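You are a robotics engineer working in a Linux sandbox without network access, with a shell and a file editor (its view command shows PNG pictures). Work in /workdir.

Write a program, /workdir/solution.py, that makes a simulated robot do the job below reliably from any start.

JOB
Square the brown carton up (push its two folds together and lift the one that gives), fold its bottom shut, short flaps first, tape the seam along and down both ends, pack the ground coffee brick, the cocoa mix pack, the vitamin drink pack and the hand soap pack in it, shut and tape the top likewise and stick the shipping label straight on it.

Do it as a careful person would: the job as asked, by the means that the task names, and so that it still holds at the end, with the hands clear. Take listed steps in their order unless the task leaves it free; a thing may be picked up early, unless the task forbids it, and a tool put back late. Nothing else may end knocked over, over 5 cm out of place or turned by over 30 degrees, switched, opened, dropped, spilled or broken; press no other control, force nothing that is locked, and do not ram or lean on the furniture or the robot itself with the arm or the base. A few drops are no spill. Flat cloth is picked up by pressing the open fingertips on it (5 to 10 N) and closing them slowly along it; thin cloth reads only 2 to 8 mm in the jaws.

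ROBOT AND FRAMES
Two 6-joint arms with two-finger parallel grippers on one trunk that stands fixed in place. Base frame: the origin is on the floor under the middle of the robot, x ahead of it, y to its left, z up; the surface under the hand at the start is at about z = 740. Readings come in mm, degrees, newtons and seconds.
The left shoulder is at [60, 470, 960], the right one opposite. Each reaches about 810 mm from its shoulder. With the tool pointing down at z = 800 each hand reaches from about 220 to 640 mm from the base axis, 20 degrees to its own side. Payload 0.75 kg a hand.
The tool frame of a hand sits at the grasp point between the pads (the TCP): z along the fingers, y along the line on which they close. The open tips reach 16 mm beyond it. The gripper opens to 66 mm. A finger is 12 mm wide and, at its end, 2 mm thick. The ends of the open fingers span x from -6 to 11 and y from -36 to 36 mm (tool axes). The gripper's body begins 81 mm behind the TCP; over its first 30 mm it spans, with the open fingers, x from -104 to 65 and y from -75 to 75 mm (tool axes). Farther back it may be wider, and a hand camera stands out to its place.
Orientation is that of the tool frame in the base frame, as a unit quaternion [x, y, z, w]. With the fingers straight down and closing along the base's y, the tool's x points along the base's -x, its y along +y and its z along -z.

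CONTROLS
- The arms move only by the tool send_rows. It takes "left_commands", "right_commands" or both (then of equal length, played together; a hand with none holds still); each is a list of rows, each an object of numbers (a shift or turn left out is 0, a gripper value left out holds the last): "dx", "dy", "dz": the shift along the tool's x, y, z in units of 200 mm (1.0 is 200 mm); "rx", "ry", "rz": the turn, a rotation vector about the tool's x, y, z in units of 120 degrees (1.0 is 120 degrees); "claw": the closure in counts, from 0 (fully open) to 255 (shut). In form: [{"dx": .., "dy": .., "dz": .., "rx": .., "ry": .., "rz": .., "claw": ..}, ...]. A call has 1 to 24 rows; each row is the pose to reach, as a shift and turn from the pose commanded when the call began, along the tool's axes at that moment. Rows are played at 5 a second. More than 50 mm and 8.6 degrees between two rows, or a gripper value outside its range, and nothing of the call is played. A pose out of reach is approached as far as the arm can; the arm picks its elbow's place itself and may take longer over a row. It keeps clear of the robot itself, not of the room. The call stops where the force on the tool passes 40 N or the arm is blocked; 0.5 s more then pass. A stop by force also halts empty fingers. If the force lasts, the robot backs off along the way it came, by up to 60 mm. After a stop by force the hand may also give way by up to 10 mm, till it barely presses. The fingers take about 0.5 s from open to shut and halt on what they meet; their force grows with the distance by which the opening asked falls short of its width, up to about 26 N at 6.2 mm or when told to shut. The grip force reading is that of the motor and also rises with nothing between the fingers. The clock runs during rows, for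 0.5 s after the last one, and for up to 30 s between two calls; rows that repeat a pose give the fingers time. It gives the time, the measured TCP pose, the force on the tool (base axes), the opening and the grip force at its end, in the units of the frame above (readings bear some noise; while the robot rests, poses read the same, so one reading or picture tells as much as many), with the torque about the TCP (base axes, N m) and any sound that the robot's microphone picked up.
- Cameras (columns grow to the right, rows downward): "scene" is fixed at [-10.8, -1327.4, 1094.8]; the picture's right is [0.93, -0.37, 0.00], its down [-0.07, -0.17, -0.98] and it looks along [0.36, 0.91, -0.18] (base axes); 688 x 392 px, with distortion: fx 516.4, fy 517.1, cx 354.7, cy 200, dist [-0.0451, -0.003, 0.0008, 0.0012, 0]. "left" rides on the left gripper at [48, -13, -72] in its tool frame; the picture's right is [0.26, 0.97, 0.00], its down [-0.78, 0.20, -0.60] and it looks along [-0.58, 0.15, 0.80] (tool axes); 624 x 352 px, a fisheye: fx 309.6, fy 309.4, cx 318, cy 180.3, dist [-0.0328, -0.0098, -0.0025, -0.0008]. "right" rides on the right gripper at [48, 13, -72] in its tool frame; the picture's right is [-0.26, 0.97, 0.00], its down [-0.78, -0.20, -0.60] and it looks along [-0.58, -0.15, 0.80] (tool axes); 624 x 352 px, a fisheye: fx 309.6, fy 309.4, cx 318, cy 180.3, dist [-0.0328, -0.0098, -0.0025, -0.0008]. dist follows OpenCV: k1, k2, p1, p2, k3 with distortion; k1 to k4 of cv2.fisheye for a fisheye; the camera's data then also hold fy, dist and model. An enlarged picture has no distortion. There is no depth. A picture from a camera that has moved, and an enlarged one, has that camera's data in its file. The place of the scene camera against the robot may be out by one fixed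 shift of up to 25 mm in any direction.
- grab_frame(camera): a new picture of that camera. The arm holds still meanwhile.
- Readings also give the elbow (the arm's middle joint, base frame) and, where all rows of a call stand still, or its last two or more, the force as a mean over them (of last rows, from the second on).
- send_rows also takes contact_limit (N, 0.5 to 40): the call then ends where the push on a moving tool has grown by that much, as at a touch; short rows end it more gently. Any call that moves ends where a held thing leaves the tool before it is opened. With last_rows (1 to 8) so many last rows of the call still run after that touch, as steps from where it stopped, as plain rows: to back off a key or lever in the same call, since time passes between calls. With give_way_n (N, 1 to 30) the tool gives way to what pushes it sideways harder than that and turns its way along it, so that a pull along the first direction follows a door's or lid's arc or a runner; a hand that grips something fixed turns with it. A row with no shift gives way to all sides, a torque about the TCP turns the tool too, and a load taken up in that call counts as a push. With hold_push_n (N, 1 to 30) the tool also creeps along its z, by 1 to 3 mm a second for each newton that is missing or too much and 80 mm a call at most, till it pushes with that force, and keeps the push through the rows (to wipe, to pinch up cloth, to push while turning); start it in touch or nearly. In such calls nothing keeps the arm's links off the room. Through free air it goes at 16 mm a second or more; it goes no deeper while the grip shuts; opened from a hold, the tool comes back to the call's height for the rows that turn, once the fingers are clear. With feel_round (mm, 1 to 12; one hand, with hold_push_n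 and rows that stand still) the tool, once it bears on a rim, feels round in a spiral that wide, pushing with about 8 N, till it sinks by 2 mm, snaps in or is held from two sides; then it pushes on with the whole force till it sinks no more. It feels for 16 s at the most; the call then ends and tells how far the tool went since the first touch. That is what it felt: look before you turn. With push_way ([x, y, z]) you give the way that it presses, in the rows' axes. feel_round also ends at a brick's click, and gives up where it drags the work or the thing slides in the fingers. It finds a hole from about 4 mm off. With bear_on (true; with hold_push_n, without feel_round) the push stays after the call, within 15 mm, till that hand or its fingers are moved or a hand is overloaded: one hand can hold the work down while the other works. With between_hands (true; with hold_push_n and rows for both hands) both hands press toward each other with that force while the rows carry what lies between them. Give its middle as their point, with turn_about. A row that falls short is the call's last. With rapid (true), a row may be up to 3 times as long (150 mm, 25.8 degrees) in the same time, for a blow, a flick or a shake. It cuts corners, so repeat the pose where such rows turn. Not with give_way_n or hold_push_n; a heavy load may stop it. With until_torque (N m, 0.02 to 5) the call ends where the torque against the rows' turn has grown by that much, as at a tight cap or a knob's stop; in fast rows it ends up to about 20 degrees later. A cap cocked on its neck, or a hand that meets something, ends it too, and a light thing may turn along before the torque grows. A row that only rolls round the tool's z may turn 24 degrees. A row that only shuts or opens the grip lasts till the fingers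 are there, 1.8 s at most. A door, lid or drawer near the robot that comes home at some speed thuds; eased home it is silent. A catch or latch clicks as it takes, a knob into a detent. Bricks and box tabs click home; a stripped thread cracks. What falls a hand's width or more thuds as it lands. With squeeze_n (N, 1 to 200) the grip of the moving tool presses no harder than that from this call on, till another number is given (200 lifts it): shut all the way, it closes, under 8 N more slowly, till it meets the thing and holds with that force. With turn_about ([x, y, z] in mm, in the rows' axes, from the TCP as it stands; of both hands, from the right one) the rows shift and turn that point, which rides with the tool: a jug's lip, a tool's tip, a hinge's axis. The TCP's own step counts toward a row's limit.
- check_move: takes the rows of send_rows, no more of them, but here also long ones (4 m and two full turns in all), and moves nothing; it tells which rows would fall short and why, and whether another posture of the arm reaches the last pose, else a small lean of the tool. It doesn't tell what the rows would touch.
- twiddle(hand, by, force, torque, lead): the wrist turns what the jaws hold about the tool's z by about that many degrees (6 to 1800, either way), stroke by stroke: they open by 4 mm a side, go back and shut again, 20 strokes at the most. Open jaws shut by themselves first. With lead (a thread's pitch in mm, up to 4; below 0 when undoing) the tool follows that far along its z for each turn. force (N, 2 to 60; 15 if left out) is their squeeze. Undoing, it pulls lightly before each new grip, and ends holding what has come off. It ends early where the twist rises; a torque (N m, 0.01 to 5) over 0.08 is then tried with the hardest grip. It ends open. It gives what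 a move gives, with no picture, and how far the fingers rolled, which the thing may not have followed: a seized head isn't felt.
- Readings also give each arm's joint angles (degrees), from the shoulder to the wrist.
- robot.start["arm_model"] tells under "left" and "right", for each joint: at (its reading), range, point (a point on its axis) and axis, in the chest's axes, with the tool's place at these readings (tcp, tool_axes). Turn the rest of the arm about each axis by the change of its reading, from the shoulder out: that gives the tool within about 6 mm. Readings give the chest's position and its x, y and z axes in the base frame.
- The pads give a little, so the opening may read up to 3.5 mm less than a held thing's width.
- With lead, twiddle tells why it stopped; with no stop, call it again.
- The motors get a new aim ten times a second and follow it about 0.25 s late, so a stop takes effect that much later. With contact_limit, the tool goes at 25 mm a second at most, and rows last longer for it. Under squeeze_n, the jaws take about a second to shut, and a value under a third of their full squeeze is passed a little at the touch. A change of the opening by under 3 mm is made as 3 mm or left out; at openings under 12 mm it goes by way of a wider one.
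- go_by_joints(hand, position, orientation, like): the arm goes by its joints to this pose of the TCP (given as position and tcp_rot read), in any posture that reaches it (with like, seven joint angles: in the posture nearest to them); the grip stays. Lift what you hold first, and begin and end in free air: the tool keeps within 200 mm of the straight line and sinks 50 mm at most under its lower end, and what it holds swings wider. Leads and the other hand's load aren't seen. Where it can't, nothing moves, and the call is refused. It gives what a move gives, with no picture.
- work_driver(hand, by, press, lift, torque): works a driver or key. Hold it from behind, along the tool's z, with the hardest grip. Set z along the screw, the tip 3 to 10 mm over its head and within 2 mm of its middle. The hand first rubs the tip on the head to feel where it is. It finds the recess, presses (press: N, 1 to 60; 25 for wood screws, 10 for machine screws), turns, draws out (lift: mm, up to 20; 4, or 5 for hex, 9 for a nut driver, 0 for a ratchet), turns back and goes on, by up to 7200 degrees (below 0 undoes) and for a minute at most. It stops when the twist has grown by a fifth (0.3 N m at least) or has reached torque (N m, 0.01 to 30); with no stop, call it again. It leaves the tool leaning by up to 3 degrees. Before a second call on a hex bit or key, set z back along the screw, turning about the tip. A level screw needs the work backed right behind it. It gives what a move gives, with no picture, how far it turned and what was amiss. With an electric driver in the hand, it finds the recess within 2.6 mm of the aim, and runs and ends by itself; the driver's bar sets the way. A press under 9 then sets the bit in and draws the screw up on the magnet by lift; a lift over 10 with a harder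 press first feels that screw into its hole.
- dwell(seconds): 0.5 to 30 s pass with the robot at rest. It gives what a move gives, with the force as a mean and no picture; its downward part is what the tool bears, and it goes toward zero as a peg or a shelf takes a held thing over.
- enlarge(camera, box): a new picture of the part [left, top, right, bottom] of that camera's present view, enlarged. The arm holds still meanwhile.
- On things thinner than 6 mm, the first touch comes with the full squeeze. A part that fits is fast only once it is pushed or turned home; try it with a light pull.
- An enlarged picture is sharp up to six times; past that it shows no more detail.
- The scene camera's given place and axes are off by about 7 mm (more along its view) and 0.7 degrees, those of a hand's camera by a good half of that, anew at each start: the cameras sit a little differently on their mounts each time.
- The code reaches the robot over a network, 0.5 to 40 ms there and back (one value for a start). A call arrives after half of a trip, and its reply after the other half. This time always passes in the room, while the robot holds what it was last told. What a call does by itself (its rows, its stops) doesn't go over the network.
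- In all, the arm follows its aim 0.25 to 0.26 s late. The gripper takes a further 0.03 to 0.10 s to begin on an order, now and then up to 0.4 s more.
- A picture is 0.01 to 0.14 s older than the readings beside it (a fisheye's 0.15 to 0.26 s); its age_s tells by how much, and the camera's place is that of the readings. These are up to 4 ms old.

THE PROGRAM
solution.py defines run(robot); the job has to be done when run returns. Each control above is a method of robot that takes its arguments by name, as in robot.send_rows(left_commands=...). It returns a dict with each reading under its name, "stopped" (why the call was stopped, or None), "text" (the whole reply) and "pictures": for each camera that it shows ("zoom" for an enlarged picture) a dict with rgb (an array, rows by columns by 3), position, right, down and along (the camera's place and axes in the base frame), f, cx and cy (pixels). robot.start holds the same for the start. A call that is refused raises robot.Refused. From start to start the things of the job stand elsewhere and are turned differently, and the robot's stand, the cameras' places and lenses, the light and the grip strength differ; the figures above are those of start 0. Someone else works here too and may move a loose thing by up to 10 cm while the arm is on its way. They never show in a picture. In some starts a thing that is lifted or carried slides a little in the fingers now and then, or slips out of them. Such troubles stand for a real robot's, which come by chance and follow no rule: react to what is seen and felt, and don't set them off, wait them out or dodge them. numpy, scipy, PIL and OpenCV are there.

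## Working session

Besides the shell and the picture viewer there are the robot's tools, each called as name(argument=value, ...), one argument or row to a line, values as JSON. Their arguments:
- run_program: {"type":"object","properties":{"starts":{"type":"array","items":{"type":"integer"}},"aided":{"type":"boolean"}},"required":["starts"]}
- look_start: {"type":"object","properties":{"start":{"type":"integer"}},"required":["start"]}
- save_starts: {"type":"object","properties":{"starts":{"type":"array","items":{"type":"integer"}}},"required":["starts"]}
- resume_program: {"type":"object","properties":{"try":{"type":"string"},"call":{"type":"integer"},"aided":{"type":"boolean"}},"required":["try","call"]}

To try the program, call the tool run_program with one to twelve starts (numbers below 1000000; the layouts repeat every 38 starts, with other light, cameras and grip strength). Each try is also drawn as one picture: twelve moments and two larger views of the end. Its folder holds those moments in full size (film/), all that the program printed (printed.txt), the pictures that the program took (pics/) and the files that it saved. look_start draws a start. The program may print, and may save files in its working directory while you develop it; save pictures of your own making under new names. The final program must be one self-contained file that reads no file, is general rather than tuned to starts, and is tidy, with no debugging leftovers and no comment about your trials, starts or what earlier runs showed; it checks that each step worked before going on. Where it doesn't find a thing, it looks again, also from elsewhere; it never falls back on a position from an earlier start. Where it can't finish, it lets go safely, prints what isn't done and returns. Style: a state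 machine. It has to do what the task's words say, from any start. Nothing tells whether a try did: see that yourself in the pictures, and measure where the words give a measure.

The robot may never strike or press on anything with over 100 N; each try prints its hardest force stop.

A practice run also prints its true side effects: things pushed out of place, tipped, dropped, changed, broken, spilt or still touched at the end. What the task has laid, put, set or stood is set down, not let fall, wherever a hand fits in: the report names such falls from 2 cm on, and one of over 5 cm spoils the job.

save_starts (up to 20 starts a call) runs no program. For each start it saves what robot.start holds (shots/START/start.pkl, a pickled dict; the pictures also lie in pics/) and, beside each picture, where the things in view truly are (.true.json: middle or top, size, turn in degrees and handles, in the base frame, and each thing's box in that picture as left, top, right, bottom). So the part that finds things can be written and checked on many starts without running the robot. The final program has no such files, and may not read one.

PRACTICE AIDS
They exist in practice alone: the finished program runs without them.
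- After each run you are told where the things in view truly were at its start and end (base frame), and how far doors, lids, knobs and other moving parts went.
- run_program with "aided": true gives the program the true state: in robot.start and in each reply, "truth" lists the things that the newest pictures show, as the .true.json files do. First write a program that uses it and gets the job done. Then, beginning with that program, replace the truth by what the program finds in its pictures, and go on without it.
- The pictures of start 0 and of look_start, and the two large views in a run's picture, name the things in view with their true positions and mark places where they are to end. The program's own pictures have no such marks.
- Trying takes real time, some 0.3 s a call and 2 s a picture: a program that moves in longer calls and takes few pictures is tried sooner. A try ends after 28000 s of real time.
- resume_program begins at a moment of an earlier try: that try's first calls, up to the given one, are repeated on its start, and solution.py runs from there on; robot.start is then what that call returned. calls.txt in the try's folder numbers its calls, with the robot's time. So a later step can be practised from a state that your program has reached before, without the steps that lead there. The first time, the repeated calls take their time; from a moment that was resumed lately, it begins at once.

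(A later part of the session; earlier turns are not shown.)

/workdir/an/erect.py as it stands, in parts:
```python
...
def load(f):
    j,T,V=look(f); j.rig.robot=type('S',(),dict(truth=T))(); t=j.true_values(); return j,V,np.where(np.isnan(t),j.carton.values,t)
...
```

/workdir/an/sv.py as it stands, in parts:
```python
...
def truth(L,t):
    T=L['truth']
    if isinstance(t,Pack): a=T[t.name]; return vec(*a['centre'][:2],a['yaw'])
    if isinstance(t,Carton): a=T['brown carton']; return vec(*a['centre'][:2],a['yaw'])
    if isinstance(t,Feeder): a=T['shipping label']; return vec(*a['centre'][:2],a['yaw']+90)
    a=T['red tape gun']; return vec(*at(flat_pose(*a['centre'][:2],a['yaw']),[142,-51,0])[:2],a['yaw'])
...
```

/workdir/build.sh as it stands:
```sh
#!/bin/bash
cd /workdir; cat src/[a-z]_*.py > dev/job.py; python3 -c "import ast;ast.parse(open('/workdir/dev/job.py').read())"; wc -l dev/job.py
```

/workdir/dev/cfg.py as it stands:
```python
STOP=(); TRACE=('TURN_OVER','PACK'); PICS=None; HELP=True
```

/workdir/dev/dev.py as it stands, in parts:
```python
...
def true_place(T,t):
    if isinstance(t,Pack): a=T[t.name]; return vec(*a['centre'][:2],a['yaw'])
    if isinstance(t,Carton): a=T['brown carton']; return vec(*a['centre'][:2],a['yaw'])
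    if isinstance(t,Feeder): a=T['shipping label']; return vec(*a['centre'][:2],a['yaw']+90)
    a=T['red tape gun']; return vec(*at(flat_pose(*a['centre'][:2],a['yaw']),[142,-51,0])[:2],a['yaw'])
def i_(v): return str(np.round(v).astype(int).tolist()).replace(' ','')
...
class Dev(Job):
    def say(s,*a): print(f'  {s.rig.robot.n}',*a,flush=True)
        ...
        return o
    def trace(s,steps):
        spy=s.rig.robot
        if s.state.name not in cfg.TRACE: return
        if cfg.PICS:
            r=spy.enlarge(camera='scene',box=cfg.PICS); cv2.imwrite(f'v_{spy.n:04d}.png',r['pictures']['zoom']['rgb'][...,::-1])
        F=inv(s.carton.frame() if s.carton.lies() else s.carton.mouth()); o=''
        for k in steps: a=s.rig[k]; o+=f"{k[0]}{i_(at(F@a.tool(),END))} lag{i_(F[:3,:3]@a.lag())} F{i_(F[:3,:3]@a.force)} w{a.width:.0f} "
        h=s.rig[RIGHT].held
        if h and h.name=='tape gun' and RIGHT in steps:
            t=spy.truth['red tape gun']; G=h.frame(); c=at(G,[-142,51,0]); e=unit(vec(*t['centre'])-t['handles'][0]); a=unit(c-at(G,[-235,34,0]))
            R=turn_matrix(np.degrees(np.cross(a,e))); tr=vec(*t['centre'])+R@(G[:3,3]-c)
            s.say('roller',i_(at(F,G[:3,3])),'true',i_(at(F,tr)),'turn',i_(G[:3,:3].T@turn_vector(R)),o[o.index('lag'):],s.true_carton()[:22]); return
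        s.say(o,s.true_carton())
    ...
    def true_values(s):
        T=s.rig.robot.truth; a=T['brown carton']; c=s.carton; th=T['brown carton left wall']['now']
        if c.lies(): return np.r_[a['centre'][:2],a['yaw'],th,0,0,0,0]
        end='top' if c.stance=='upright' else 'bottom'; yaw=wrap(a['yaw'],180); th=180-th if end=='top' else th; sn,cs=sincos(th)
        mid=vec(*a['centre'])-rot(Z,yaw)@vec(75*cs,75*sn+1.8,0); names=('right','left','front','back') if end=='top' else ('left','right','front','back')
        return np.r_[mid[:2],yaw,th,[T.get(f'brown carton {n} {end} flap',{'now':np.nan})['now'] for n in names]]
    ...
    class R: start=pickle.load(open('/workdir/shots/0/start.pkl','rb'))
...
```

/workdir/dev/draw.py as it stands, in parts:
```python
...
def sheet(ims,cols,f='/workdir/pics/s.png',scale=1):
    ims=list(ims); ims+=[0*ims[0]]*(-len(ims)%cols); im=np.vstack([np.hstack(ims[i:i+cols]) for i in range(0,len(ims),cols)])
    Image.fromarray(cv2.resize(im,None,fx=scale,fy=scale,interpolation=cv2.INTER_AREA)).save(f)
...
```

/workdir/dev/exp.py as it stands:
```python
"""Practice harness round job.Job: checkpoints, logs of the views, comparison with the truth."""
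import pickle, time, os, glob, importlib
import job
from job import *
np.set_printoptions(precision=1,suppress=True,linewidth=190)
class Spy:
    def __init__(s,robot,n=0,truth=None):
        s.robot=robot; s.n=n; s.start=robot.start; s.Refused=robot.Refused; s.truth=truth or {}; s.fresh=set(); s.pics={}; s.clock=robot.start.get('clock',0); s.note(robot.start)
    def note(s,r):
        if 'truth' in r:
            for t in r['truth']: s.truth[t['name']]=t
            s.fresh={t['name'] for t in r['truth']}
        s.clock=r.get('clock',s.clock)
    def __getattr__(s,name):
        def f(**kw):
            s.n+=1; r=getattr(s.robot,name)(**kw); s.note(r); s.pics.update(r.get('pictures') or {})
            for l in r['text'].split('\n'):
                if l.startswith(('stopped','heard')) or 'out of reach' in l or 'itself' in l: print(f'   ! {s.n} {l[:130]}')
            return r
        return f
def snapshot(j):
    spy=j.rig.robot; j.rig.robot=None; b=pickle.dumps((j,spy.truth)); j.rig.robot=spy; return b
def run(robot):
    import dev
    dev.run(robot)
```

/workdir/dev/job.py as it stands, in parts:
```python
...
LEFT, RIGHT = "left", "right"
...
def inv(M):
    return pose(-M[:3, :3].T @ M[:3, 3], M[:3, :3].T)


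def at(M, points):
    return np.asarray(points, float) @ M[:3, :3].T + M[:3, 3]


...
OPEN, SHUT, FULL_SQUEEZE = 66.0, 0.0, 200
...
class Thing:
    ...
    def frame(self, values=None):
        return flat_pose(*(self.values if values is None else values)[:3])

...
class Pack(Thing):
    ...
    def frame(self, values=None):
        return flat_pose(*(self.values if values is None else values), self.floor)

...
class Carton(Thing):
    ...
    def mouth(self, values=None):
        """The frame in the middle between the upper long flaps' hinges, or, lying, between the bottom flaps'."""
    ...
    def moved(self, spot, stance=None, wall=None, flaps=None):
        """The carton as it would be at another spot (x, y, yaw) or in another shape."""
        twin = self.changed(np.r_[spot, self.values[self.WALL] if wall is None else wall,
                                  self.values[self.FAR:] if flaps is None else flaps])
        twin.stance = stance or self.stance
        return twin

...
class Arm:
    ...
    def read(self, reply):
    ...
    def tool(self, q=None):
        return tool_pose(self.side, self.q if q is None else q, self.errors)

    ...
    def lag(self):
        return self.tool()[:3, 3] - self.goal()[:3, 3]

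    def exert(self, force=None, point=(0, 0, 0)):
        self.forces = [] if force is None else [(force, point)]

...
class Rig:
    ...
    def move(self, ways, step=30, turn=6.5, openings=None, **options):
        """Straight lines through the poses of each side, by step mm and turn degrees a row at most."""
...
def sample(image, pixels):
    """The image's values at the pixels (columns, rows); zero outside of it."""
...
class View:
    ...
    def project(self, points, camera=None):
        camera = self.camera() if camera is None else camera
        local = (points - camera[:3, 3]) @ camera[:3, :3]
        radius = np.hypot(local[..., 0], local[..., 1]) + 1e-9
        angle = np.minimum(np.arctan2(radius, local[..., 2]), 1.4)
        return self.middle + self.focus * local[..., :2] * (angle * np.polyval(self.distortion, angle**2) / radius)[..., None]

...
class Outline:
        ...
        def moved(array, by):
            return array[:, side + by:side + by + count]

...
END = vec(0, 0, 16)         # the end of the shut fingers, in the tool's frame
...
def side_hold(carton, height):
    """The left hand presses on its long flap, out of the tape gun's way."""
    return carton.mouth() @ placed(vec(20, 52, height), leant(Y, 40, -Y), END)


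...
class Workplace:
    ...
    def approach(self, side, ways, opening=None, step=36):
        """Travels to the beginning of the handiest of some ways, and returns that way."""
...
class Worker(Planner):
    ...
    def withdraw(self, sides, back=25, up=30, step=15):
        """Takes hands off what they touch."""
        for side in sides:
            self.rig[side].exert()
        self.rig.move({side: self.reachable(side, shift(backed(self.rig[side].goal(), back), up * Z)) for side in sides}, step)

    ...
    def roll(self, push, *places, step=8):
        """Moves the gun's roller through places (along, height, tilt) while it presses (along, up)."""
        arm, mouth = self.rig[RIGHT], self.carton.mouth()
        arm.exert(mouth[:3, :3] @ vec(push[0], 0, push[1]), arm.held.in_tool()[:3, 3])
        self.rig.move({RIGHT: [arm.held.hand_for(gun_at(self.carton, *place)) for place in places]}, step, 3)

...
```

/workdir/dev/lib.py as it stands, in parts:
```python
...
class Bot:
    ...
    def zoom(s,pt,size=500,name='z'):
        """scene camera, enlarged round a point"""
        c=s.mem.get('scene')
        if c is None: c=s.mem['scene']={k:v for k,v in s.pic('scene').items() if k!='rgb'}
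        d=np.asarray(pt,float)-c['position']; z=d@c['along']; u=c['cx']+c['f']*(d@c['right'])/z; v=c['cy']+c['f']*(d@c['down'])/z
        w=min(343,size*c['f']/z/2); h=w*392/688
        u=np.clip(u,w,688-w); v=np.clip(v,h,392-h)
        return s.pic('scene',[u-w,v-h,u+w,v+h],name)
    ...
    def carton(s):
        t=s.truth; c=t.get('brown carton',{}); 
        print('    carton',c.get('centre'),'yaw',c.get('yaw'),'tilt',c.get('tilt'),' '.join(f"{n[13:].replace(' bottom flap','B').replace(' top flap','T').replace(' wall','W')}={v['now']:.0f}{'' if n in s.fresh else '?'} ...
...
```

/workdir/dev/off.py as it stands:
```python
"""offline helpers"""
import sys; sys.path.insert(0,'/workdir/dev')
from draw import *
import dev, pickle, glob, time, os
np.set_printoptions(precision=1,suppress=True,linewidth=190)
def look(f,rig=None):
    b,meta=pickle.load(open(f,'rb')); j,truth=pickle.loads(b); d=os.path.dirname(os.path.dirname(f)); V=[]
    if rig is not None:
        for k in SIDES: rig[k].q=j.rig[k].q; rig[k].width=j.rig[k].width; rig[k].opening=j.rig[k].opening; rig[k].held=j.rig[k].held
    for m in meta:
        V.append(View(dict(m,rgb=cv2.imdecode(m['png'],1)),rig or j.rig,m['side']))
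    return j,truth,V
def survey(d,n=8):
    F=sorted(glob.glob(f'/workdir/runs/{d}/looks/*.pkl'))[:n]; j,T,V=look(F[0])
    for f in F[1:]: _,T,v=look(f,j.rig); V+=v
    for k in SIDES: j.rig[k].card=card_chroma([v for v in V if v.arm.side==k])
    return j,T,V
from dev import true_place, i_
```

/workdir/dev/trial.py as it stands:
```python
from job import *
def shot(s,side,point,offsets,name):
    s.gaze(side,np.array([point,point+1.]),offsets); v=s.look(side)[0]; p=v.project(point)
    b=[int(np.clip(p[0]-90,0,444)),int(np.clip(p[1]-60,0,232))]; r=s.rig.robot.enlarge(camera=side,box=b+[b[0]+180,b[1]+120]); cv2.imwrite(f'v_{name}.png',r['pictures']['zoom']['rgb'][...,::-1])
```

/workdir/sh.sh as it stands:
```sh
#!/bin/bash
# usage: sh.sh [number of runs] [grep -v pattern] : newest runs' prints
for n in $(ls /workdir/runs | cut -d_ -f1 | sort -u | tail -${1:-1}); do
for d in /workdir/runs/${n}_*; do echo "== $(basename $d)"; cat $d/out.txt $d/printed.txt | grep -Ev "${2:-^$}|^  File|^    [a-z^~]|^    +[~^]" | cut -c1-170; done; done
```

View /workdir/pics/s.png

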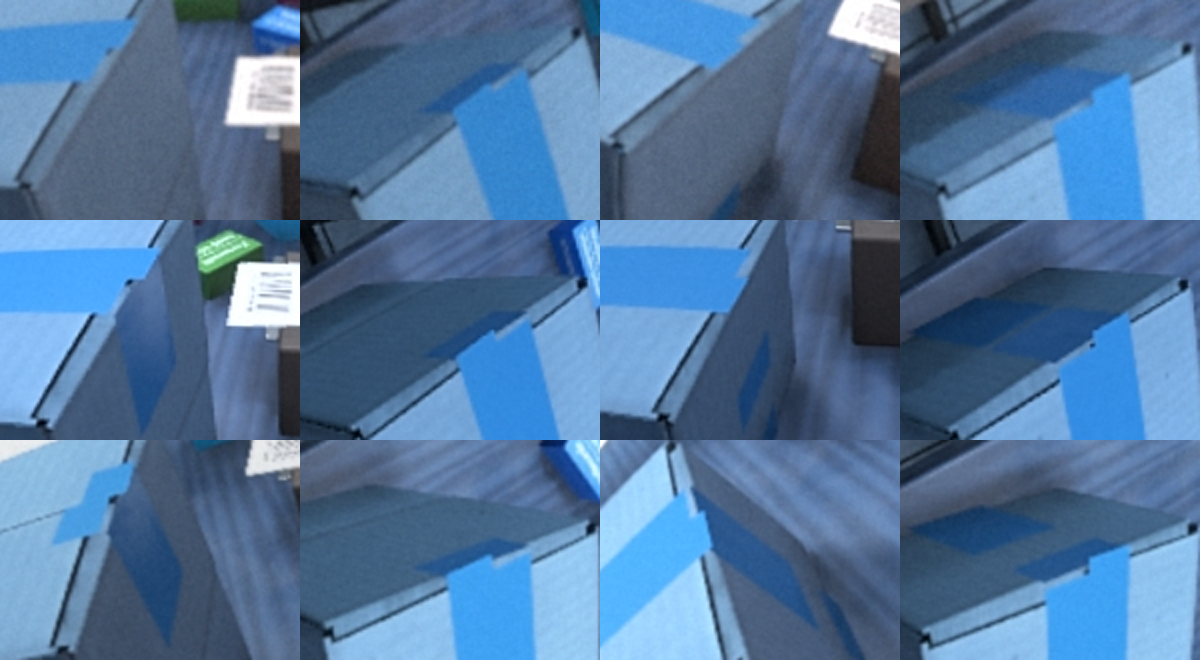

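```bash
cd /workdir && for s in 0 3 13; do echo == $s; awk '/TAPE_SEAM/{p=1; printf "\n"} /CHECK_TAPE/{p=0} p' runs/084_start$s/out.txt | sed 's/heard: //; s/\(aim 0\.[0-9][0-9]\)[0-9]*/\1/; s/  */ /g' | tr '\n' ';' | sed 's/;;/\n/g'; echo; done; sed -n '/^ *28[0-9]/,/^ *310/p' runs/084_start0/calls.txt | cut -c1-100 | head -30
```

```text
== 0
;273 t=502 TAPE_SEAM; aim 0.93 18.0; aim 0.93 1.0; aim 0.93 -1.0; ! 295 rip; ! 296 rip; ! 300 rip, rip, rip, rip; ! 305 rip; ! 307 snap;309 t=570 PUT_GUN_BACK; 316 see tape g BAD 8/18 [2,-1,-3,-1,-5,1] by [2,-1,-3,-1,-5,1] err[-3,15,5]
558 t=1064 TAPE_SEAM; aim 0.81 -11.0; aim 0.82 -1.0; aim 0.83 -2.0; ! 579 rip, rip; ! 584 rip, rip, rip, rip; ! 587 rip; ! 589 rip; ! 590 rip, snap, rip; ! 591 snap;593 t=1131 PUT_GUN_BACK; 600 see tape g BAD 5/19 [0,-1,-2,0,-5,1] by [0,-1,-2,0,-5,1] err[-2,15,8];
== 3
;218 t=408 TAPE_SEAM; aim 0.94 22.0; aim 0.95 1.0; ! 231 rip; ! 232 rip; aim 0.88 -4.0; ! 236 rip, rip; ! 241 rip, rip, rip, rip; ! 244 rip; ! 248 snap;250 t=473 PUT_GUN_BACK; 257 see tape g 15/23 [1,0,-1,-1,-2,0] by [1,0,-1,-1,-2,0] err[6,8,-1]
475 t=918 TAPE_SEAM; aim 0.93 24.0; aim 0.82 1.0; ! 488 rip; aim 0.82 -3.0; ! 493 snap, rip, rip; ! 498 rip, rip, rip; ! 499 rip, rip; ! 502 rip; ! 505 rip, snap, rip; ! 506 snap;508 t=988 PUT_GUN_BACK; 514 see tape g 12/23 [2,-1,1,-2,-7,1] by [2,-1,1,-2,-7,1] err[7,7,-1];
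== 13
;260 t=479 TAPE_SEAM; aim 0.96 10.0; aim 0.95 1.0; ! 275 rip; ! 276 rip; aim 0.95 -5.0; ! 282 rip; ! 287 snap, rip, rip, rip; ! 292 rip; ! 294 snap;296 t=547 PUT_GUN_BACK; 303 see tape g BAD 5/15 [0,0,4,0,-6,1] by [0,0,4,0,-6,1] err[10,10,3]
511 t=948 TAPE_SEAM; aim 0.95 -10.0; aim 0.95 -1.0; ! 524 rip; ! 525 snap, rip, rip; aim 0.95 -3.0; ! 529 rip; ! 534 rip, rip, rip; ! 537 rip; ! 541 snap;543 t=1013 PUT_GUN_BACK; 551 see tape g BAD 8/20 [1,-2,-3,2,-2,0] by [1,-2,-3,2,-2,0] err[4,12,13];
280 518.9 s send_rows
281 519.9 s dwell
282 520.0 s grab_frame
283 521.0 s send_rows
284 522.0 s dwell
285 522.0 s grab_frame
286 524.0 s send_rows
287 524.8 s send_rows
288 526.1 s send_rows
289 529.4 s send_rows
290 530.5 s send_rows
291 531.3 s send_rows
292 532.0 s send_rows
293 533.0 s dwell
294 533.0 s grab_frame
295 535.7 s send_rows
296 537.0 s send_rows
297 543.6 s send_rows
298 544.9 s send_rows
299 546.2 s send_rows
300 551.6 s send_rows
301 553.3 s send_rows
302 556.6 s send_rows
303 557.8 s send_rows
304 559.3 s send_rows
305 560.4 s send_rows
306 562.6 s send_rows
307 565.9 s send_rows
308 569.0 s send_rows
309 570.5 s send_rows
```

```bash
cd /workdir && python3 - <<'E'
s=open('dev/dev.py').read()
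a=s.index("            s.say('roller'"); b=s.index("\n",a)
s=s[:a]+"""            tv=s.true_values(); C=s.carton.moved(tv[:3]).mouth(); Ft=inv(C); ar=s.rig[RIGHT]
            s.say('roller',i_(at(F,G[:3,3])),'true',i_(at(Ft,tr)),'tilt %.0f'%np.degrees(np.arctan2(-(R@G[:3,0])[2],(Ft[:3,:3]@R@G[:3,0])[0])),'lag',i_(F[:3,:3]@ar.lag()),'F',i_(F[:3,:3]@ar.force),'box',i_(np.r_[at(F,C[:3,3])[:2],tv[2]-s.carton.values[2],spy.truth['brown carton']['centre'][2]%100])); return"""+s[b:]
open('dev/dev.py','w').write(s)
E
echo "STOP=('PUT_GUN_BACK',); TRACE=('TAPE_SEAM',); PICS=None; HELP=False" > dev/cfg.py; sed -i 's/print(.   aim., match.max(), aside)/print("   aim", aside)/; s/print(.   tape., shares)/print("   tape", np.round(np.array(shares) * 100))/' src/h_skills.py; ./build.sh
```

```text
2148 dev/job.py
```

resume_program(
  try="084_start3",
  call=218,
  aided=true,
)

```text
start 3: the program ran to its end; ended at 473 s after 32 calls; force stops 0; side effects: wj gun is still touched; picture: runs/085_start3/film.png
truly, at the start (base frame, mm): brown carton middle [420.0, -185.0, 742.0], turned -90.0 degrees; ground coffee brick middle [315.0, 70.0, 760.0], turned 140.0 degrees; brown carton inside top [375.0, -185.0, 818.0], turned -90.0 degrees; cocoa mix pack middle [320.0, 167.0, 758.0], turned -4.0 degrees; vitamin drink pack middle [447.0, -21.0, 755.0], turned -7.0 degrees; hand soap pack middle [457.0, 192.0, 755.0], turned -129.0 degrees; shipping label middle [545.0, 50.0, 815.0], turned -90.0 degrees; brown carton left wall middle [420.0, -150.0, 748.0], turned to 2.0 degrees (shut 90.0, open 0.0); brown carton left bottom flap middle [335.0, -150.0, 748.0], turned to 0.0 degrees (shut 90.0, open 0.0); brown carton front bottom flap middle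 [331.0, -185.0, 742.0], turned to 0.0 degrees (shut 90.0, open 0.0); brown carton left top flap middle [505.0, -150.0, 748.0], turned to 0.0 degrees (shut 90.0, open 0.0); brown carton front top flap middle [509.0, -185.0, 742.0], turned to 0.0 degrees (shut 90.0, open 0.0); brown carton back wall middle [420.0, -335.0, 751.0], turned to 178.0 degrees (shut 90.0, open 0.0); brown carton back bottom flap middle [331.0, -335.0, 751.0], turned to 0.0 degrees (shut 90.0, open 0.0); brown carton back top flap middle [509.0, -335.0, 751.0], turned to 0.0 degrees (shut 90.0, open 0.0); brown carton right wall middle [420.0, -370.0, 744.0], turned to 2.0 degrees (shut 90.0, open 0.0)
truly, at the end (base frame, mm): brown carton middle [371.0, -20.0, 866.0], turned 176.0 degrees; ground coffee brick middle [506.0, 318.0, 760.0], turned 120.0 degrees; brown carton inside top [365.0, -96.0, 911.0], turned 176.0 degrees; hand soap pack middle [457.0, 192.0, 755.0], turned -129.0 degrees; shipping label middle [545.0, 50.0, 815.0], turned -90.0 degrees; red tape gun middle [153.0, -77.0, 1137.0], turned -7.0 degrees; brown carton front bottom flap middle [368.0, -58.0, 917.0], turned to 90.3 degrees (shut 90.0, open 0.0); brown carton left bottom flap middle [435.0, -100.0, 913.0], turned to 90.0 degrees (shut 90.0, open 0.0); brown carton back bottom flap middle [356.0, -134.0, 917.0], turned to 90.1 degrees (shut 90.0, open 0.0); brown carton right bottom flap middle [288.0, -92.0, 913.0], turned to 90.0 degrees (shut 90.0, open 0.0); brown carton right wall middle [250.0, -87.0, 866.0], turned to 87.7 degrees (shut 90.0, open 0.0); brown carton back wall middle [353.0, -172.0, 866.0], turned to 92.3 degrees (shut 90.0, open 0.0); brown carton left top flap middle [473.0, -105.0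, 782.0], turned to 0.0 degrees (shut 90.0, open 0.0); brown carton right top flap middle [250.0, -87.0, 782.0], turned to -0.0 degrees (shut 90.0, open 0.0); brown carton back top flap middle [353.0, -171.0, 778.0], turned to 1.4 degrees (shut 90.0, open 0.0); label feeder middle [571.0, 50.0, 777.0], turned -90.0 degrees
truly, parts that move: brown carton left wall turns from 90 (shut) to 0 (open) degrees: 2 at the start, 2 to 135 on the way, 87.7 at the end; brown carton left bottom flap turns from 90 (shut) to 0 (open) degrees: 0 at the start, 0 to 132.8 on the way, 90 at the end; brown carton front bottom flap turns from 90 (shut) to 0 (open) degrees: 0 at the start, -55.8 to 90.3 on the way, 90.3 at the end; brown carton left top flap turns from 90 (shut) to 0 (open) degrees: 0 at the start, 0 to 0 on the way, 0 at the end; brown carton front top flap turns from 90 (shut) to 0 (open) degrees: 0 at the start, -2.9 to 1.2 on the way, 0.1 at the end; brown carton back wall turns from 90 (shut) to 0 (open) degrees: 178 at the start, 45 to 178 on the way, 92.3 at the end; brown carton back bottom flap turns from 90 (shut) to 0 (open) degrees: 0 at the start, -54.6 to 90.7 on the way, 90.1 at the end; brown carton back top flap turns from 90 (shut) to 0 (open) degrees: 0 at the start, -1.6 to 2.9 on the way, 1.4 at the end
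```

```bash
cd /workdir && ./sh.sh | sed 's/ T\[.*//' | cut -c1-135
```

```text
== 085_start3
0.4 from /workdir/runs/084_start3/ck/0218_TAPE_SEAM_t408.pkl
218 t=408 TAPE_SEAM
  221 roller [225,-103,53] true [211,-104,64] tilt 141 lag [92,-293,-144] F [-5,0,-5] box [-1,3,0,66]
  222 roller [137,-18,93] true [134,-37,94] tilt 91 lag [5,-42,51] F [-7,-3,-8] box [-1,3,0,66]
  223 roller [151,3,47] true [152,-17,48] tilt 84 lag [-2,1,7] F [-2,0,-4] box [-1,3,0,66]
  224 roller [140,0,32] true [141,-18,34] tilt 85 lag [1,0,-1] F [8,4,-1] box [-1,3,0,66]
   aim 22.0
  227 roller [141,1,31] true [143,3,31] tilt 84 lag [1,1,-1] F [7,4,-1] box [-1,3,0,66]
   aim 1.0
  230 roller [145,-1,-45] true [145,0,-46] tilt 85 lag [0,-1,2] F [0,1,-2] box [-1,3,0,66]
   ! 231 heard: rip
  231 roller [120,-1,-47] true [125,2,-49] tilt 84 lag [1,-1,0] F [10,3,-4] box [-1,3,0,66]
   ! 232 heard: rip
  232 roller [103,8,35] true [105,12,34] tilt 87 lag [-7,5,4] F [1,0,-6] box [-1,3,0,66]
  233 roller [98,0,32] true [99,6,31] tilt 84 lag [1,0,0] F [6,3,-2] box [-1,3,0,66]
   aim -3.0
   ! 236 heard: rip, rip
  236 roller [63,1,13] true [65,4,13] tilt 81 lag [-1,0,3] F [5,1,3] box [-1,3,0,66]
  237 l[-62,8,46] lag[0,-1,-2] F[1,-1,-2] w66 
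  238 l[16,111,52] lag[-5,55,24] F[1,-1,1] w0 
  239 l[19,53,28] lag[-1,1,-2] F[0,-1,2] w0 
  240 l[17,53,3] lag[-2,1,0] F[-2,1,17] w0 
   ! 241 heard: rip, rip, rip, rip
  241 roller [-120,1,8] true [-120,5,7] tilt 69 lag [-3,0,0] F [1,3,-3] box [-1,0,0,66]
  242 roller [-134,0,4] true [-134,3,3] tilt 67 lag [-2,1,-4] F [2,3,-3] box [-1,0,0,66]
  243 roller [-140,1,-5] true [-137,5,-4] tilt 43 lag [0,1,0] F [1,-1,-2] box [-1,0,0,66]
   ! 244 heard: rip
  244 roller [-122,1,-3] true [-126,3,-7] tilt 43 lag [-1,1,1] F [-5,1,-2] box [-1,0,0,66]
  245 roller [-137,1,-11] true [-141,3,-15] tilt 39 lag [0,1,2] F [0,0,-1] box [-1,0,0,66]
  246 roller [-119,0,-11] true [-124,-1,-18] tilt 39 lag [1,1,0] F [-6,4,-5] box [-1,0,0,66]
   ! 247 heard: rip
  247 roller [-119,-1,-48] true [-124,-1,-54] tilt 38 lag [1,0,1] F [-3,1,-2] box [-1,0,0,66]
   ! 248 heard: snap
  248 roller [-120,1,-47] true [-131,0,-51] tilt 60 lag [0,1,1] F [-5,0,-3] box [2,0,1,66]
  249 roller [-155,2,81] true [-166,3,75] tilt 53 lag [0,1,1] F [1,0,-6] box [2,0,1,66]
  250 l[20,78,62] lag[0,0,-1] F[1,0,-3] w0 
250 t=473 PUT_GUN_BACK
```

```bash
cd /workdir && cat > /tmp/t2.py <<'E'
import sys; sys.path.insert(0,'dev')
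from off import *
ims=[]
for d,lo,hi in (('084_start3',208,218),('084_start0',263,273)):
  for f in sorted(glob.glob(f'runs/{d}/looks/*')):
    if lo<int(f[-8:-4])<=hi:
        j,T,V=look(f); v=V[0]; j.gun.values=true_place(T,j.gun)
        P=np.stack(np.meshgrid(np.arange(-130,60,.5),np.arange(120,-50,-.5),[20]),-1)[:,:,0]
        im=sample(v.rgb,v.project(at(j.gun.frame(),P))).clip(0,255); im=(255*(im/255)**.6).astype(np.uint8).copy()
        cv2.circle(im,(260,240),22,(0,255,0),1)
        for k in range(-100,60,20): cv2.circle(im,(260+2*k,240),1,(255,255,0),-1)
        for k in range(-40,100,20): cv2.circle(im,(260,240-2*k),1,(255,255,0),-1)
        ims.append(im); print(f,at(inv(j.gun.frame()),v.arm.tool()[:3,3]))
sheet(ims[:3],3)
E
python3 /tmp/t2.py
```

```text
runs/084_start3/looks/0211.pkl [-189.8   53.9  141.8]
runs/084_start3/looks/0214.pkl [-209.5   34.    32.9]
runs/084_start0/looks/0266.pkl [-192.4   64.7  140.4]
runs/084_start0/looks/0269.pkl [-213.8   41.8   31.8]
```

View /workdir/pics/s.png

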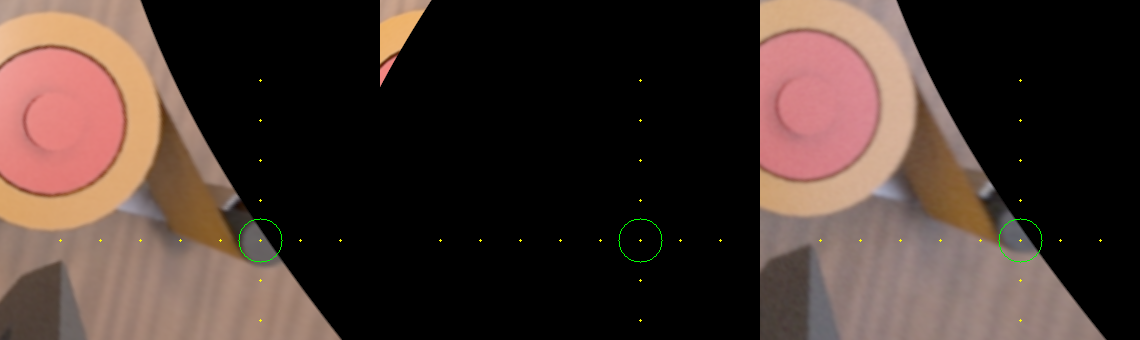

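```bash
cd /workdir && python3 - <<'E'
s=open('dev/dev.py').read()
a=s.index("        if cfg.PICS:"); b=s.index("        F=inv(s.carton.frame() if")
s=s[:a]+"""        if cfg.PICS and (P:=cfg.PICS(s,steps)) is not None: s.zoom(P)
"""+s[b:]
s=s.replace("    def trace(s,steps):","""    def zoom(s,P,w=80,name=None):
        spy=s.rig.robot; c=pickle.load(open(f'/workdir/shots/{cfg.START}/start.pkl','rb'))['pictures']['scene']; d=P-c['position']; z=d@c['along']
        x,y=c['cx']+c['f']*(d@c['right'])/z,c['cy']+c['f']*(d@c['down'])/z
        r=spy.robot.enlarge(camera='scene',box=[int(x-w/2),int(y-w*.4),int(x+w/2),int(y+w*.4)]); spy.n+=1
        cv2.imwrite(f'v_{name or spy.n}.png',r['pictures']['zoom']['rgb'][...,::-1])
    def trace(s,steps):""")
open('dev/dev.py','w').write(s)
E
cat > dev/cfg.py <<'E'
STOP=('PUT_GUN_BACK',); TRACE=('TAPE_SEAM',); HELP=False; START=3
def PICS(s,steps):
    h=s.rig['right'].held
    if h and 'right' in steps and h.frame()[2,3]<925 and s.rig['right'].forces and abs(s.rig['right'].forces[0][0]).sum()>0: return h.frame()[:3,3]
E
cat vs.sh
```

```text
#!/bin/bash
cd /workdir; python - "$@" <<'P'
import sys,glob; sys.path.insert(0,'dev')
from draw import *
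n=sorted(glob.glob('runs/*'))[-1][:8]; F=sorted(glob.glob(n+'*/v_*.png')); w=int(sys.argv[2]) if len(sys.argv)>2 else 500
ims=[cv2.imread(f)[...,::-1] for f in F]; sheet([cv2.resize(i,(w,w*2//3),interpolation=cv2.INTER_AREA) for i in ims],int(sys.argv[1])); print([f[-9:] for f in F])
P
```

resume_program(
  try="084_start3",
  call=218,
  aided=true,
)

```text
start 3: the program ran to its end; ended at 474 s after 39 calls; force stops 0; side effects: wj gun is still touched; picture: runs/086_start3/film.png
truly, at the start (base frame, mm): brown carton middle [420.0, -185.0, 742.0], turned -90.0 degrees; ground coffee brick middle [315.0, 70.0, 760.0], turned 140.0 degrees; brown carton inside top [375.0, -185.0, 818.0], turned -90.0 degrees; cocoa mix pack middle [320.0, 167.0, 758.0], turned -4.0 degrees; vitamin drink pack middle [447.0, -21.0, 755.0], turned -7.0 degrees; hand soap pack middle [457.0, 192.0, 755.0], turned -129.0 degrees; shipping label middle [545.0, 50.0, 815.0], turned -90.0 degrees; brown carton left wall middle [420.0, -150.0, 748.0], turned to 2.0 degrees (shut 90.0, open 0.0); brown carton left bottom flap middle [335.0, -150.0, 748.0], turned to 0.0 degrees (shut 90.0, open 0.0); brown carton front bottom flap middle [331.0, -185.0, 742.0], turned to 0.0 degrees (shut 90.0, open 0.0); brown carton left top flap middle [505.0, -150.0, 748.0], turned to 0.0 degrees (shut 90.0, open 0.0); brown carton front top flap middle [509.0, -185.0, 742.0], turned to 0.0 degrees (shut 90.0, open 0.0); brown carton back wall middle [420.0, -335.0, 751.0], turned to 178.0 degrees (shut 90.0, open 0.0); brown carton back bottom flap middle [331.0, -335.0, 751.0], turned to 0.0 degrees (shut 90.0, open 0.0); brown carton back top flap middle [509.0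, -335.0, 751.0], turned to 0.0 degrees (shut 90.0, open 0.0); brown carton right wall middle [420.0, -370.0, 744.0], turned to 2.0 degrees (shut 90.0, open 0.0)
truly, at the end (base frame, mm): brown carton middle [371.0, -19.0, 866.0], turned 176.0 degrees; ground coffee brick middle [506.0, 318.0, 760.0], turned 120.0 degrees; brown carton inside top [365.0, -96.0, 911.0], turned 176.0 degrees; hand soap pack middle [457.0, 192.0, 755.0], turned -129.0 degrees; shipping label middle [545.0, 50.0, 815.0], turned -90.0 degrees; red tape gun middle [153.0, -77.0, 1138.0], turned -7.0 degrees; brown carton front bottom flap middle [368.0, -57.0, 917.0], turned to 90.3 degrees (shut 90.0, open 0.0); brown carton left bottom flap middle [435.0, -100.0, 913.0], turned to 90.0 degrees (shut 90.0, open 0.0); brown carton back bottom flap middle [356.0, -134.0, 917.0], turned to 90.1 degrees (shut 90.0, open 0.0); brown carton right bottom flap middle [288.0, -91.0, 913.0], turned to 90.0 degrees (shut 90.0, open 0.0); brown carton left wall middle [473.0, -104.0, 866.0], turned to 87.7 degrees (shut 90.0, open 0.0); brown carton right wall middle [250.0, -87.0, 866.0], turned to 87.7 degrees (shut 90.0, open 0.0); brown carton back wall middle [353.0, -172.0, 866.0], turned to 92.3 degrees (shut 90.0, open 0.0); brown carton left top flap middle [473.0, -104.0, 782.0], turned to 0.0 degrees (shut 90.0, open 0.0); brown carton right top flap middle [250.0, -87.0, 782.0], turned to -0.0 degrees (shut 90.0, open 0.0); brown carton back top flap middle [353.0, -171.0, 778.0], turned to 1.4 degrees (shut 90.0, open 0.0)
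truly, parts that move: brown carton left wall turns from 90 (shut) to 0 (open) degrees: 2 at the start, 2 to 87.8 on the way, 87.7 at the end; brown carton left bottom flap turns from 90 (shut) to 0 (open) degrees: 0 at the start, 0 to 90 on the way, 90 at the end; brown carton front bottom flap turns from 90 (shut) to 0 (open) degrees: 0 at the start, 0 to 90.3 on the way, 90.3 at the end; brown carton left top flap turns from 90 (shut) to 0 (open) degrees: 0 at the start, 0 to 0 on the way, 0 at the end; brown carton front top flap turns from 90 (shut) to 0 (open) degrees: 0 at the start, 0 to 0 on the way, 0 at the end; brown carton back wall turns from 90 (shut) to 0 (open) degrees: 178 at the start, 92.2 to 178 on the way, 92.3 at the end; brown carton back bottom flap turns from 90 (shut) to 0 (open) degrees: 0 at the start, 0 to 90.3 on the way, 90.1 at the end; brown carton back top flap turns from 90 (shut) to 0 (open) degrees: 0 at the start, 0 to 4.8 on the way, 1.4 at the end
```

```bash
cd /workdir && ./sh.sh | grep -v " l\[" | tail -22 | cut -c1-100; ls runs/086*/v_*; ./vs.sh 3 420
```

```text
   ! 231 heard: rip
  232 roller [121,-2,-48] true [126,0,-49] tilt 84 lag [1,-1,0] F [11,3,-2] box [-1,3,0,66]
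   ! 233 heard: rip, rip
  233 roller [103,8,36] true [105,11,35] tilt 87 lag [-8,5,5] F [0,0,-7] box [-1,3,0,66]
  234 roller [98,1,32] true [100,4,31] tilt 84 lag [1,1,0] F [6,3,-1] box [-1,3,0,66]
   aim -3.0
   ! 237 heard: rip
  237 roller [64,1,14] true [69,0,13] tilt 81 lag [-1,0,4] F [5,2,2] box [-1,3,0,66]
   ! 242 heard: rip, rip, rip, rip
  243 roller [-121,0,6] true [-119,5,6] tilt 69 lag [-3,0,-2] F [2,2,-2] box [-1,0,0,66]
  245 roller [-135,0,4] true [-133,2,4] tilt 67 lag [-2,1,-4] F [3,4,-4] box [-1,0,0,66]
  246 roller [-140,1,-4] true [-139,2,-5] tilt 44 lag [0,1,1] F [1,0,-2] box [-1,0,0,66]
  248 roller [-122,1,-3] true [-126,4,-7] tilt 43 lag [0,1,1] F [-5,0,-1] box [-1,0,0,66]
  249 roller [-138,1,-11] true [-141,3,-15] tilt 39 lag [0,1,2] F [1,1,-2] box [-1,0,0,66]
   ! 250 heard: rip
  251 roller [-119,0,-11] true [-126,-1,-18] tilt 39 lag [1,1,0] F [-6,4,-4] box [-1,0,0,66]
   ! 252 heard: rip
  253 roller [-119,-1,-48] true [-125,-4,-55] tilt 39 lag [2,0,1] F [-3,0,-2] box [-1,0,0,66]
   ! 254 heard: snap
  255 roller [-120,1,-47] true [-129,-2,-51] tilt 60 lag [0,1,1] F [-4,0,-5] box [-1,0,0,66]
  256 roller [-155,2,81] true [-164,0,75] tilt 53 lag [0,1,1] F [1,1,-7] box [-1,0,0,66]
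257 t=474 PUT_GUN_BACK
runs/086_start3/v_232.png
runs/086_start3/v_243.png
runs/086_start3/v_245.png
runs/086_start3/v_248.png
runs/086_start3/v_251.png
runs/086_start3/v_253.png
runs/086_start3/v_255.png
['v_232.png', 'v_243.png', 'v_245.png', 'v_248.png', 'v_251.png', 'v_253.png', 'v_255.png']
```

View /workdir/pics/s.png

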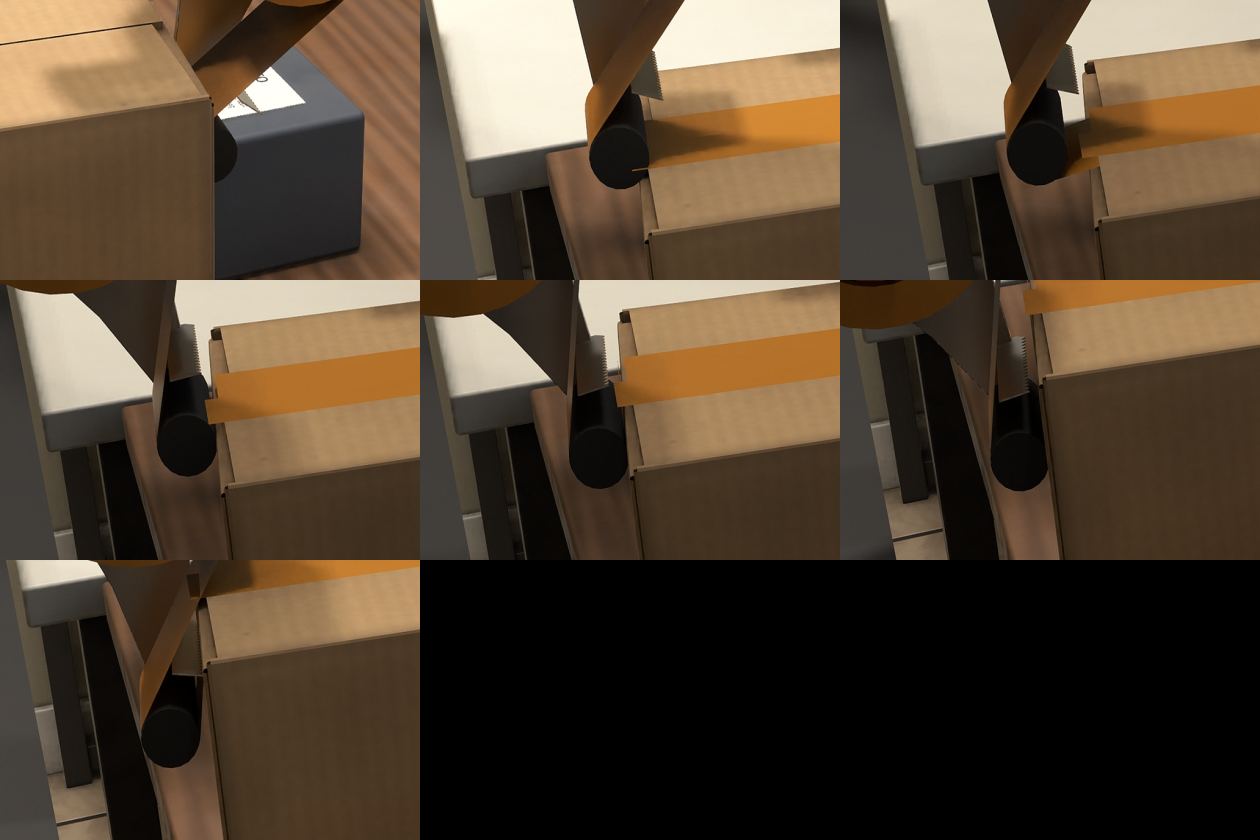

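```bash
cd /workdir; cat >> dev/trial.py <<'E'
def tape_near_end(self):
        rig, carton = self.rig, self.carton
        self.withdraw([LEFT], 25, 25)
        way = self.approach(LEFT, [[side_hold(carton, 30), side_hold(carton, 3)]], SHUT)
        rig[LEFT].exert(-15 * Z, END)
        rig.move({LEFT: way[1]}, 7)
        self.roll((-1, -4), (0, 9, 77), (-100, 9, 68), step=10)
        self.roll((0,0),(-110,30,60),(-150,30,40),step=15)
        import cfg; cfg.TRACE=()
        for tilt,F,a in ((38,4,-121),(25,4,-121),(15,4,-121),(25,1,-123),(25,7,-121),(38,7,-121),(46,4,-121)):
            self.roll((0,0),(-140,-8,tilt),step=15); rig.heard=[]; o=''
            for z in (-8,-18,-28,-38,-48):
                self.roll((F,0),(a,z,tilt),step=5); o+=str(' '.join(rig.heard).count('rip'))+('s' if 'snap' in ' '.join(rig.heard) else '')+' '; rig.heard=[]
            print('EXP',tilt,F,o); cfg.TRACE=('TAPE_SEAM',); self.trace([RIGHT]); cfg.TRACE=()
            self.roll((0,0),(-150,-40,tilt),(-160,90,max(tilt,38)),step=20); print('EXP away',rig.heard)
        raise SystemError
def patch(Dev): Dev.tape_near_end=tape_near_end
E
echo "STOP=('PUT_GUN_BACK',); TRACE=(); HELP=False; START=3; PICS=None" > dev/cfg.py
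```

```text
(no output)
```

resume_program(
  try="084_start3",
  call=218,
  aided=true,
)

```text
start 3: the program ran to its end; ended at 526 s after 73 calls; force stops 0; side effects: wj carton front bottom is still touched; wj gun is still touched; picture: runs/087_start3/film.png
truly, at the start (base frame, mm): brown carton middle [420.0, -185.0, 742.0], turned -90.0 degrees; ground coffee brick middle [315.0, 70.0, 760.0], turned 140.0 degrees; brown carton inside top [375.0, -185.0, 818.0], turned -90.0 degrees; cocoa mix pack middle [320.0, 167.0, 758.0], turned -4.0 degrees; vitamin drink pack middle [447.0, -21.0, 755.0], turned -7.0 degrees; hand soap pack middle [457.0, 192.0, 755.0], turned -129.0 degrees; shipping label middle [545.0, 50.0, 815.0], turned -90.0 degrees; brown carton left wall middle [420.0, -150.0, 748.0], turned to 2.0 degrees (shut 90.0, open 0.0); brown carton left bottom flap middle [335.0, -150.0, 748.0], turned to 0.0 degrees (shut 90.0, open 0.0); brown carton front bottom flap middle [331.0, -185.0, 742.0], turned to 0.0 degrees (shut 90.0, open 0.0); brown carton left top flap middle [505.0, -150.0, 748.0], turned to 0.0 degrees (shut 90.0, open 0.0); brown carton front top flap middle [509.0, -185.0, 742.0], turned to 0.0 degrees (shut 90.0, open 0.0); brown carton back wall middle [420.0, -335.0, 751.0], turned to 178.0 degrees (shut 90.0, open 0.0); brown carton back bottom flap middle [331.0, -335.0, 751.0], turned to 0.0 degrees (shut 90.0, open 0.0); brown carton back top flap middle [509.0, -335.0, 751.0], turned to 0.0 degrees (shut 90.0, open 0.0); brown carton right wall middle [420.0, -370.0, 744.0], turned to 2.0 degrees (shut 90.0, open 0.0)
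truly, at the end (base frame, mm): brown carton middle [371.0, -23.0, 866.0], turned 176.0 degrees; ground coffee brick middle [506.0, 318.0, 760.0], turned 120.0 degrees; brown carton inside top [365.0, -99.0, 911.0], turned 176.0 degrees; hand soap pack middle [457.0, 192.0, 755.0], turned -129.0 degrees; shipping label middle [545.0, 50.0, 815.0], turned -90.0 degrees; brown carton front bottom flap middle [368.0, -61.0, 917.0], turned to 90.3 degrees (shut 90.0, open 0.0); red tape gun middle [137.0, -78.0, 1143.0], turned -12.0 degrees; brown carton left bottom flap middle [436.0, -103.0, 913.0], turned to 90.0 degrees (shut 90.0, open 0.0); brown carton back bottom flap middle [356.0, -137.0, 917.0], turned to 89.8 degrees (shut 90.0, open 0.0); brown carton right bottom flap middle [289.0, -95.0, 913.0], turned to 90.0 degrees (shut 90.0, open 0.0); brown carton back wall middle [353.0, -175.0, 866.0], turned to 92.3 degrees (shut 90.0, open 0.0); brown carton right wall middle [251.0, -90.0, 866.0], turned to 87.7 degrees (shut 90.0, open 0.0); brown carton left top flap middle [474.0, -108.0, 781.0], turned to 0.0 degrees (shut 90.0, open 0.0); brown carton right top flap middle [251.0, -90.0, 781.0], turned to -0.0 degrees (shut 90.0, open 0.0); brown carton back top flap middle [353.0, -173.0, 778.0], turned to 3.4 degrees (shut 90.0, open 0.0); label feeder middle [571.0, 50.0, 777.0], turned -90.0 degrees
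truly, parts that move: brown carton left wall turns from 90 (shut) to 0 (open) degrees: 2 at the start, 2 to 87.8 on the way, 87.7 at the end; brown carton left bottom flap turns from 90 (shut) to 0 (open) degrees: 0 at the start, 0 to 90 on the way, 90 at the end; brown carton front bottom flap turns from 90 (shut) to 0 (open) degrees: 0 at the start, 0 to 90.3 on the way, 90.3 at the end; brown carton left top flap turns from 90 (shut) to 0 (open) degrees: 0 at the start, 0 to 0 on the way, 0 at the end; brown carton front top flap turns from 90 (shut) to 0 (open) degrees: 0 at the start, 0 to 0 on the way, 0 at the end; brown carton back wall turns from 90 (shut) to 0 (open) degrees: 178 at the start, 92.2 to 178 on the way, 92.3 at the end; brown carton back bottom flap turns from 90 (shut) to 0 (open) degrees: 0 at the start, 0 to 90.3 on the way, 89.8 at the end; brown carton back top flap turns from 90 (shut) to 0 (open) degrees: 0 at the start, 0 to 4.8 on the way, 3.4 at the end
```

```bash
cd /workdir && ./sh.sh | grep -E "EXP|roller|Error|Trouble|stopped" | cut -c1-120
```

```text
EXP 38 4 1 1 0 0 0 
  248 roller [-116,-1,-44] true [-123,-2,-51] tilt 40 lag [2,0,2] F [-3,0,-1] box [-1,0,0,66]
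EXP away ['heard: snap']
EXP 25 4 0 1 0 0 0 
  255 roller [-118,-1,-44] true [-124,-2,-54] tilt 28 lag [2,0,2] F [-4,-1,-2] box [-1,0,0,66]
EXP away ['heard: snap']
EXP 15 4 1 0 0 1 0 
  262 roller [-120,0,-44] true [-124,-4,-54] tilt 18 lag [1,0,2] F [-5,2,-2] box [0,0,0,66]
EXP away ['heard: snap']
EXP 25 1 0 0 0 0 0 
  269 roller [-120,-1,-46] true [-127,-3,-56] tilt 28 lag [2,0,1] F [0,1,-2] box [0,0,0,66]
EXP away []
EXP 25 7 1 1 0 1 0 
  276 roller [-115,-2,-41] true [-125,-7,-54] tilt 28 lag [3,0,3] F [-6,0,-2] box [0,0,0,66]
EXP away ['heard: snap']
EXP 38 7 1 0 0 1 0 
  283 roller [-109,-2,-40] true [-128,-7,-55] tilt 42 lag [6,0,3] F [-4,0,-1] box [2,0,1,66]
EXP away ['heard: snap']
EXP 46 4 0 0 0 1s 0 
  290 roller [-112,10,-22] true [-127,-7,-30] tilt 46 lag [-1,2,20] F [-9,1,11] box [2,1,1,66]
EXP away []
```

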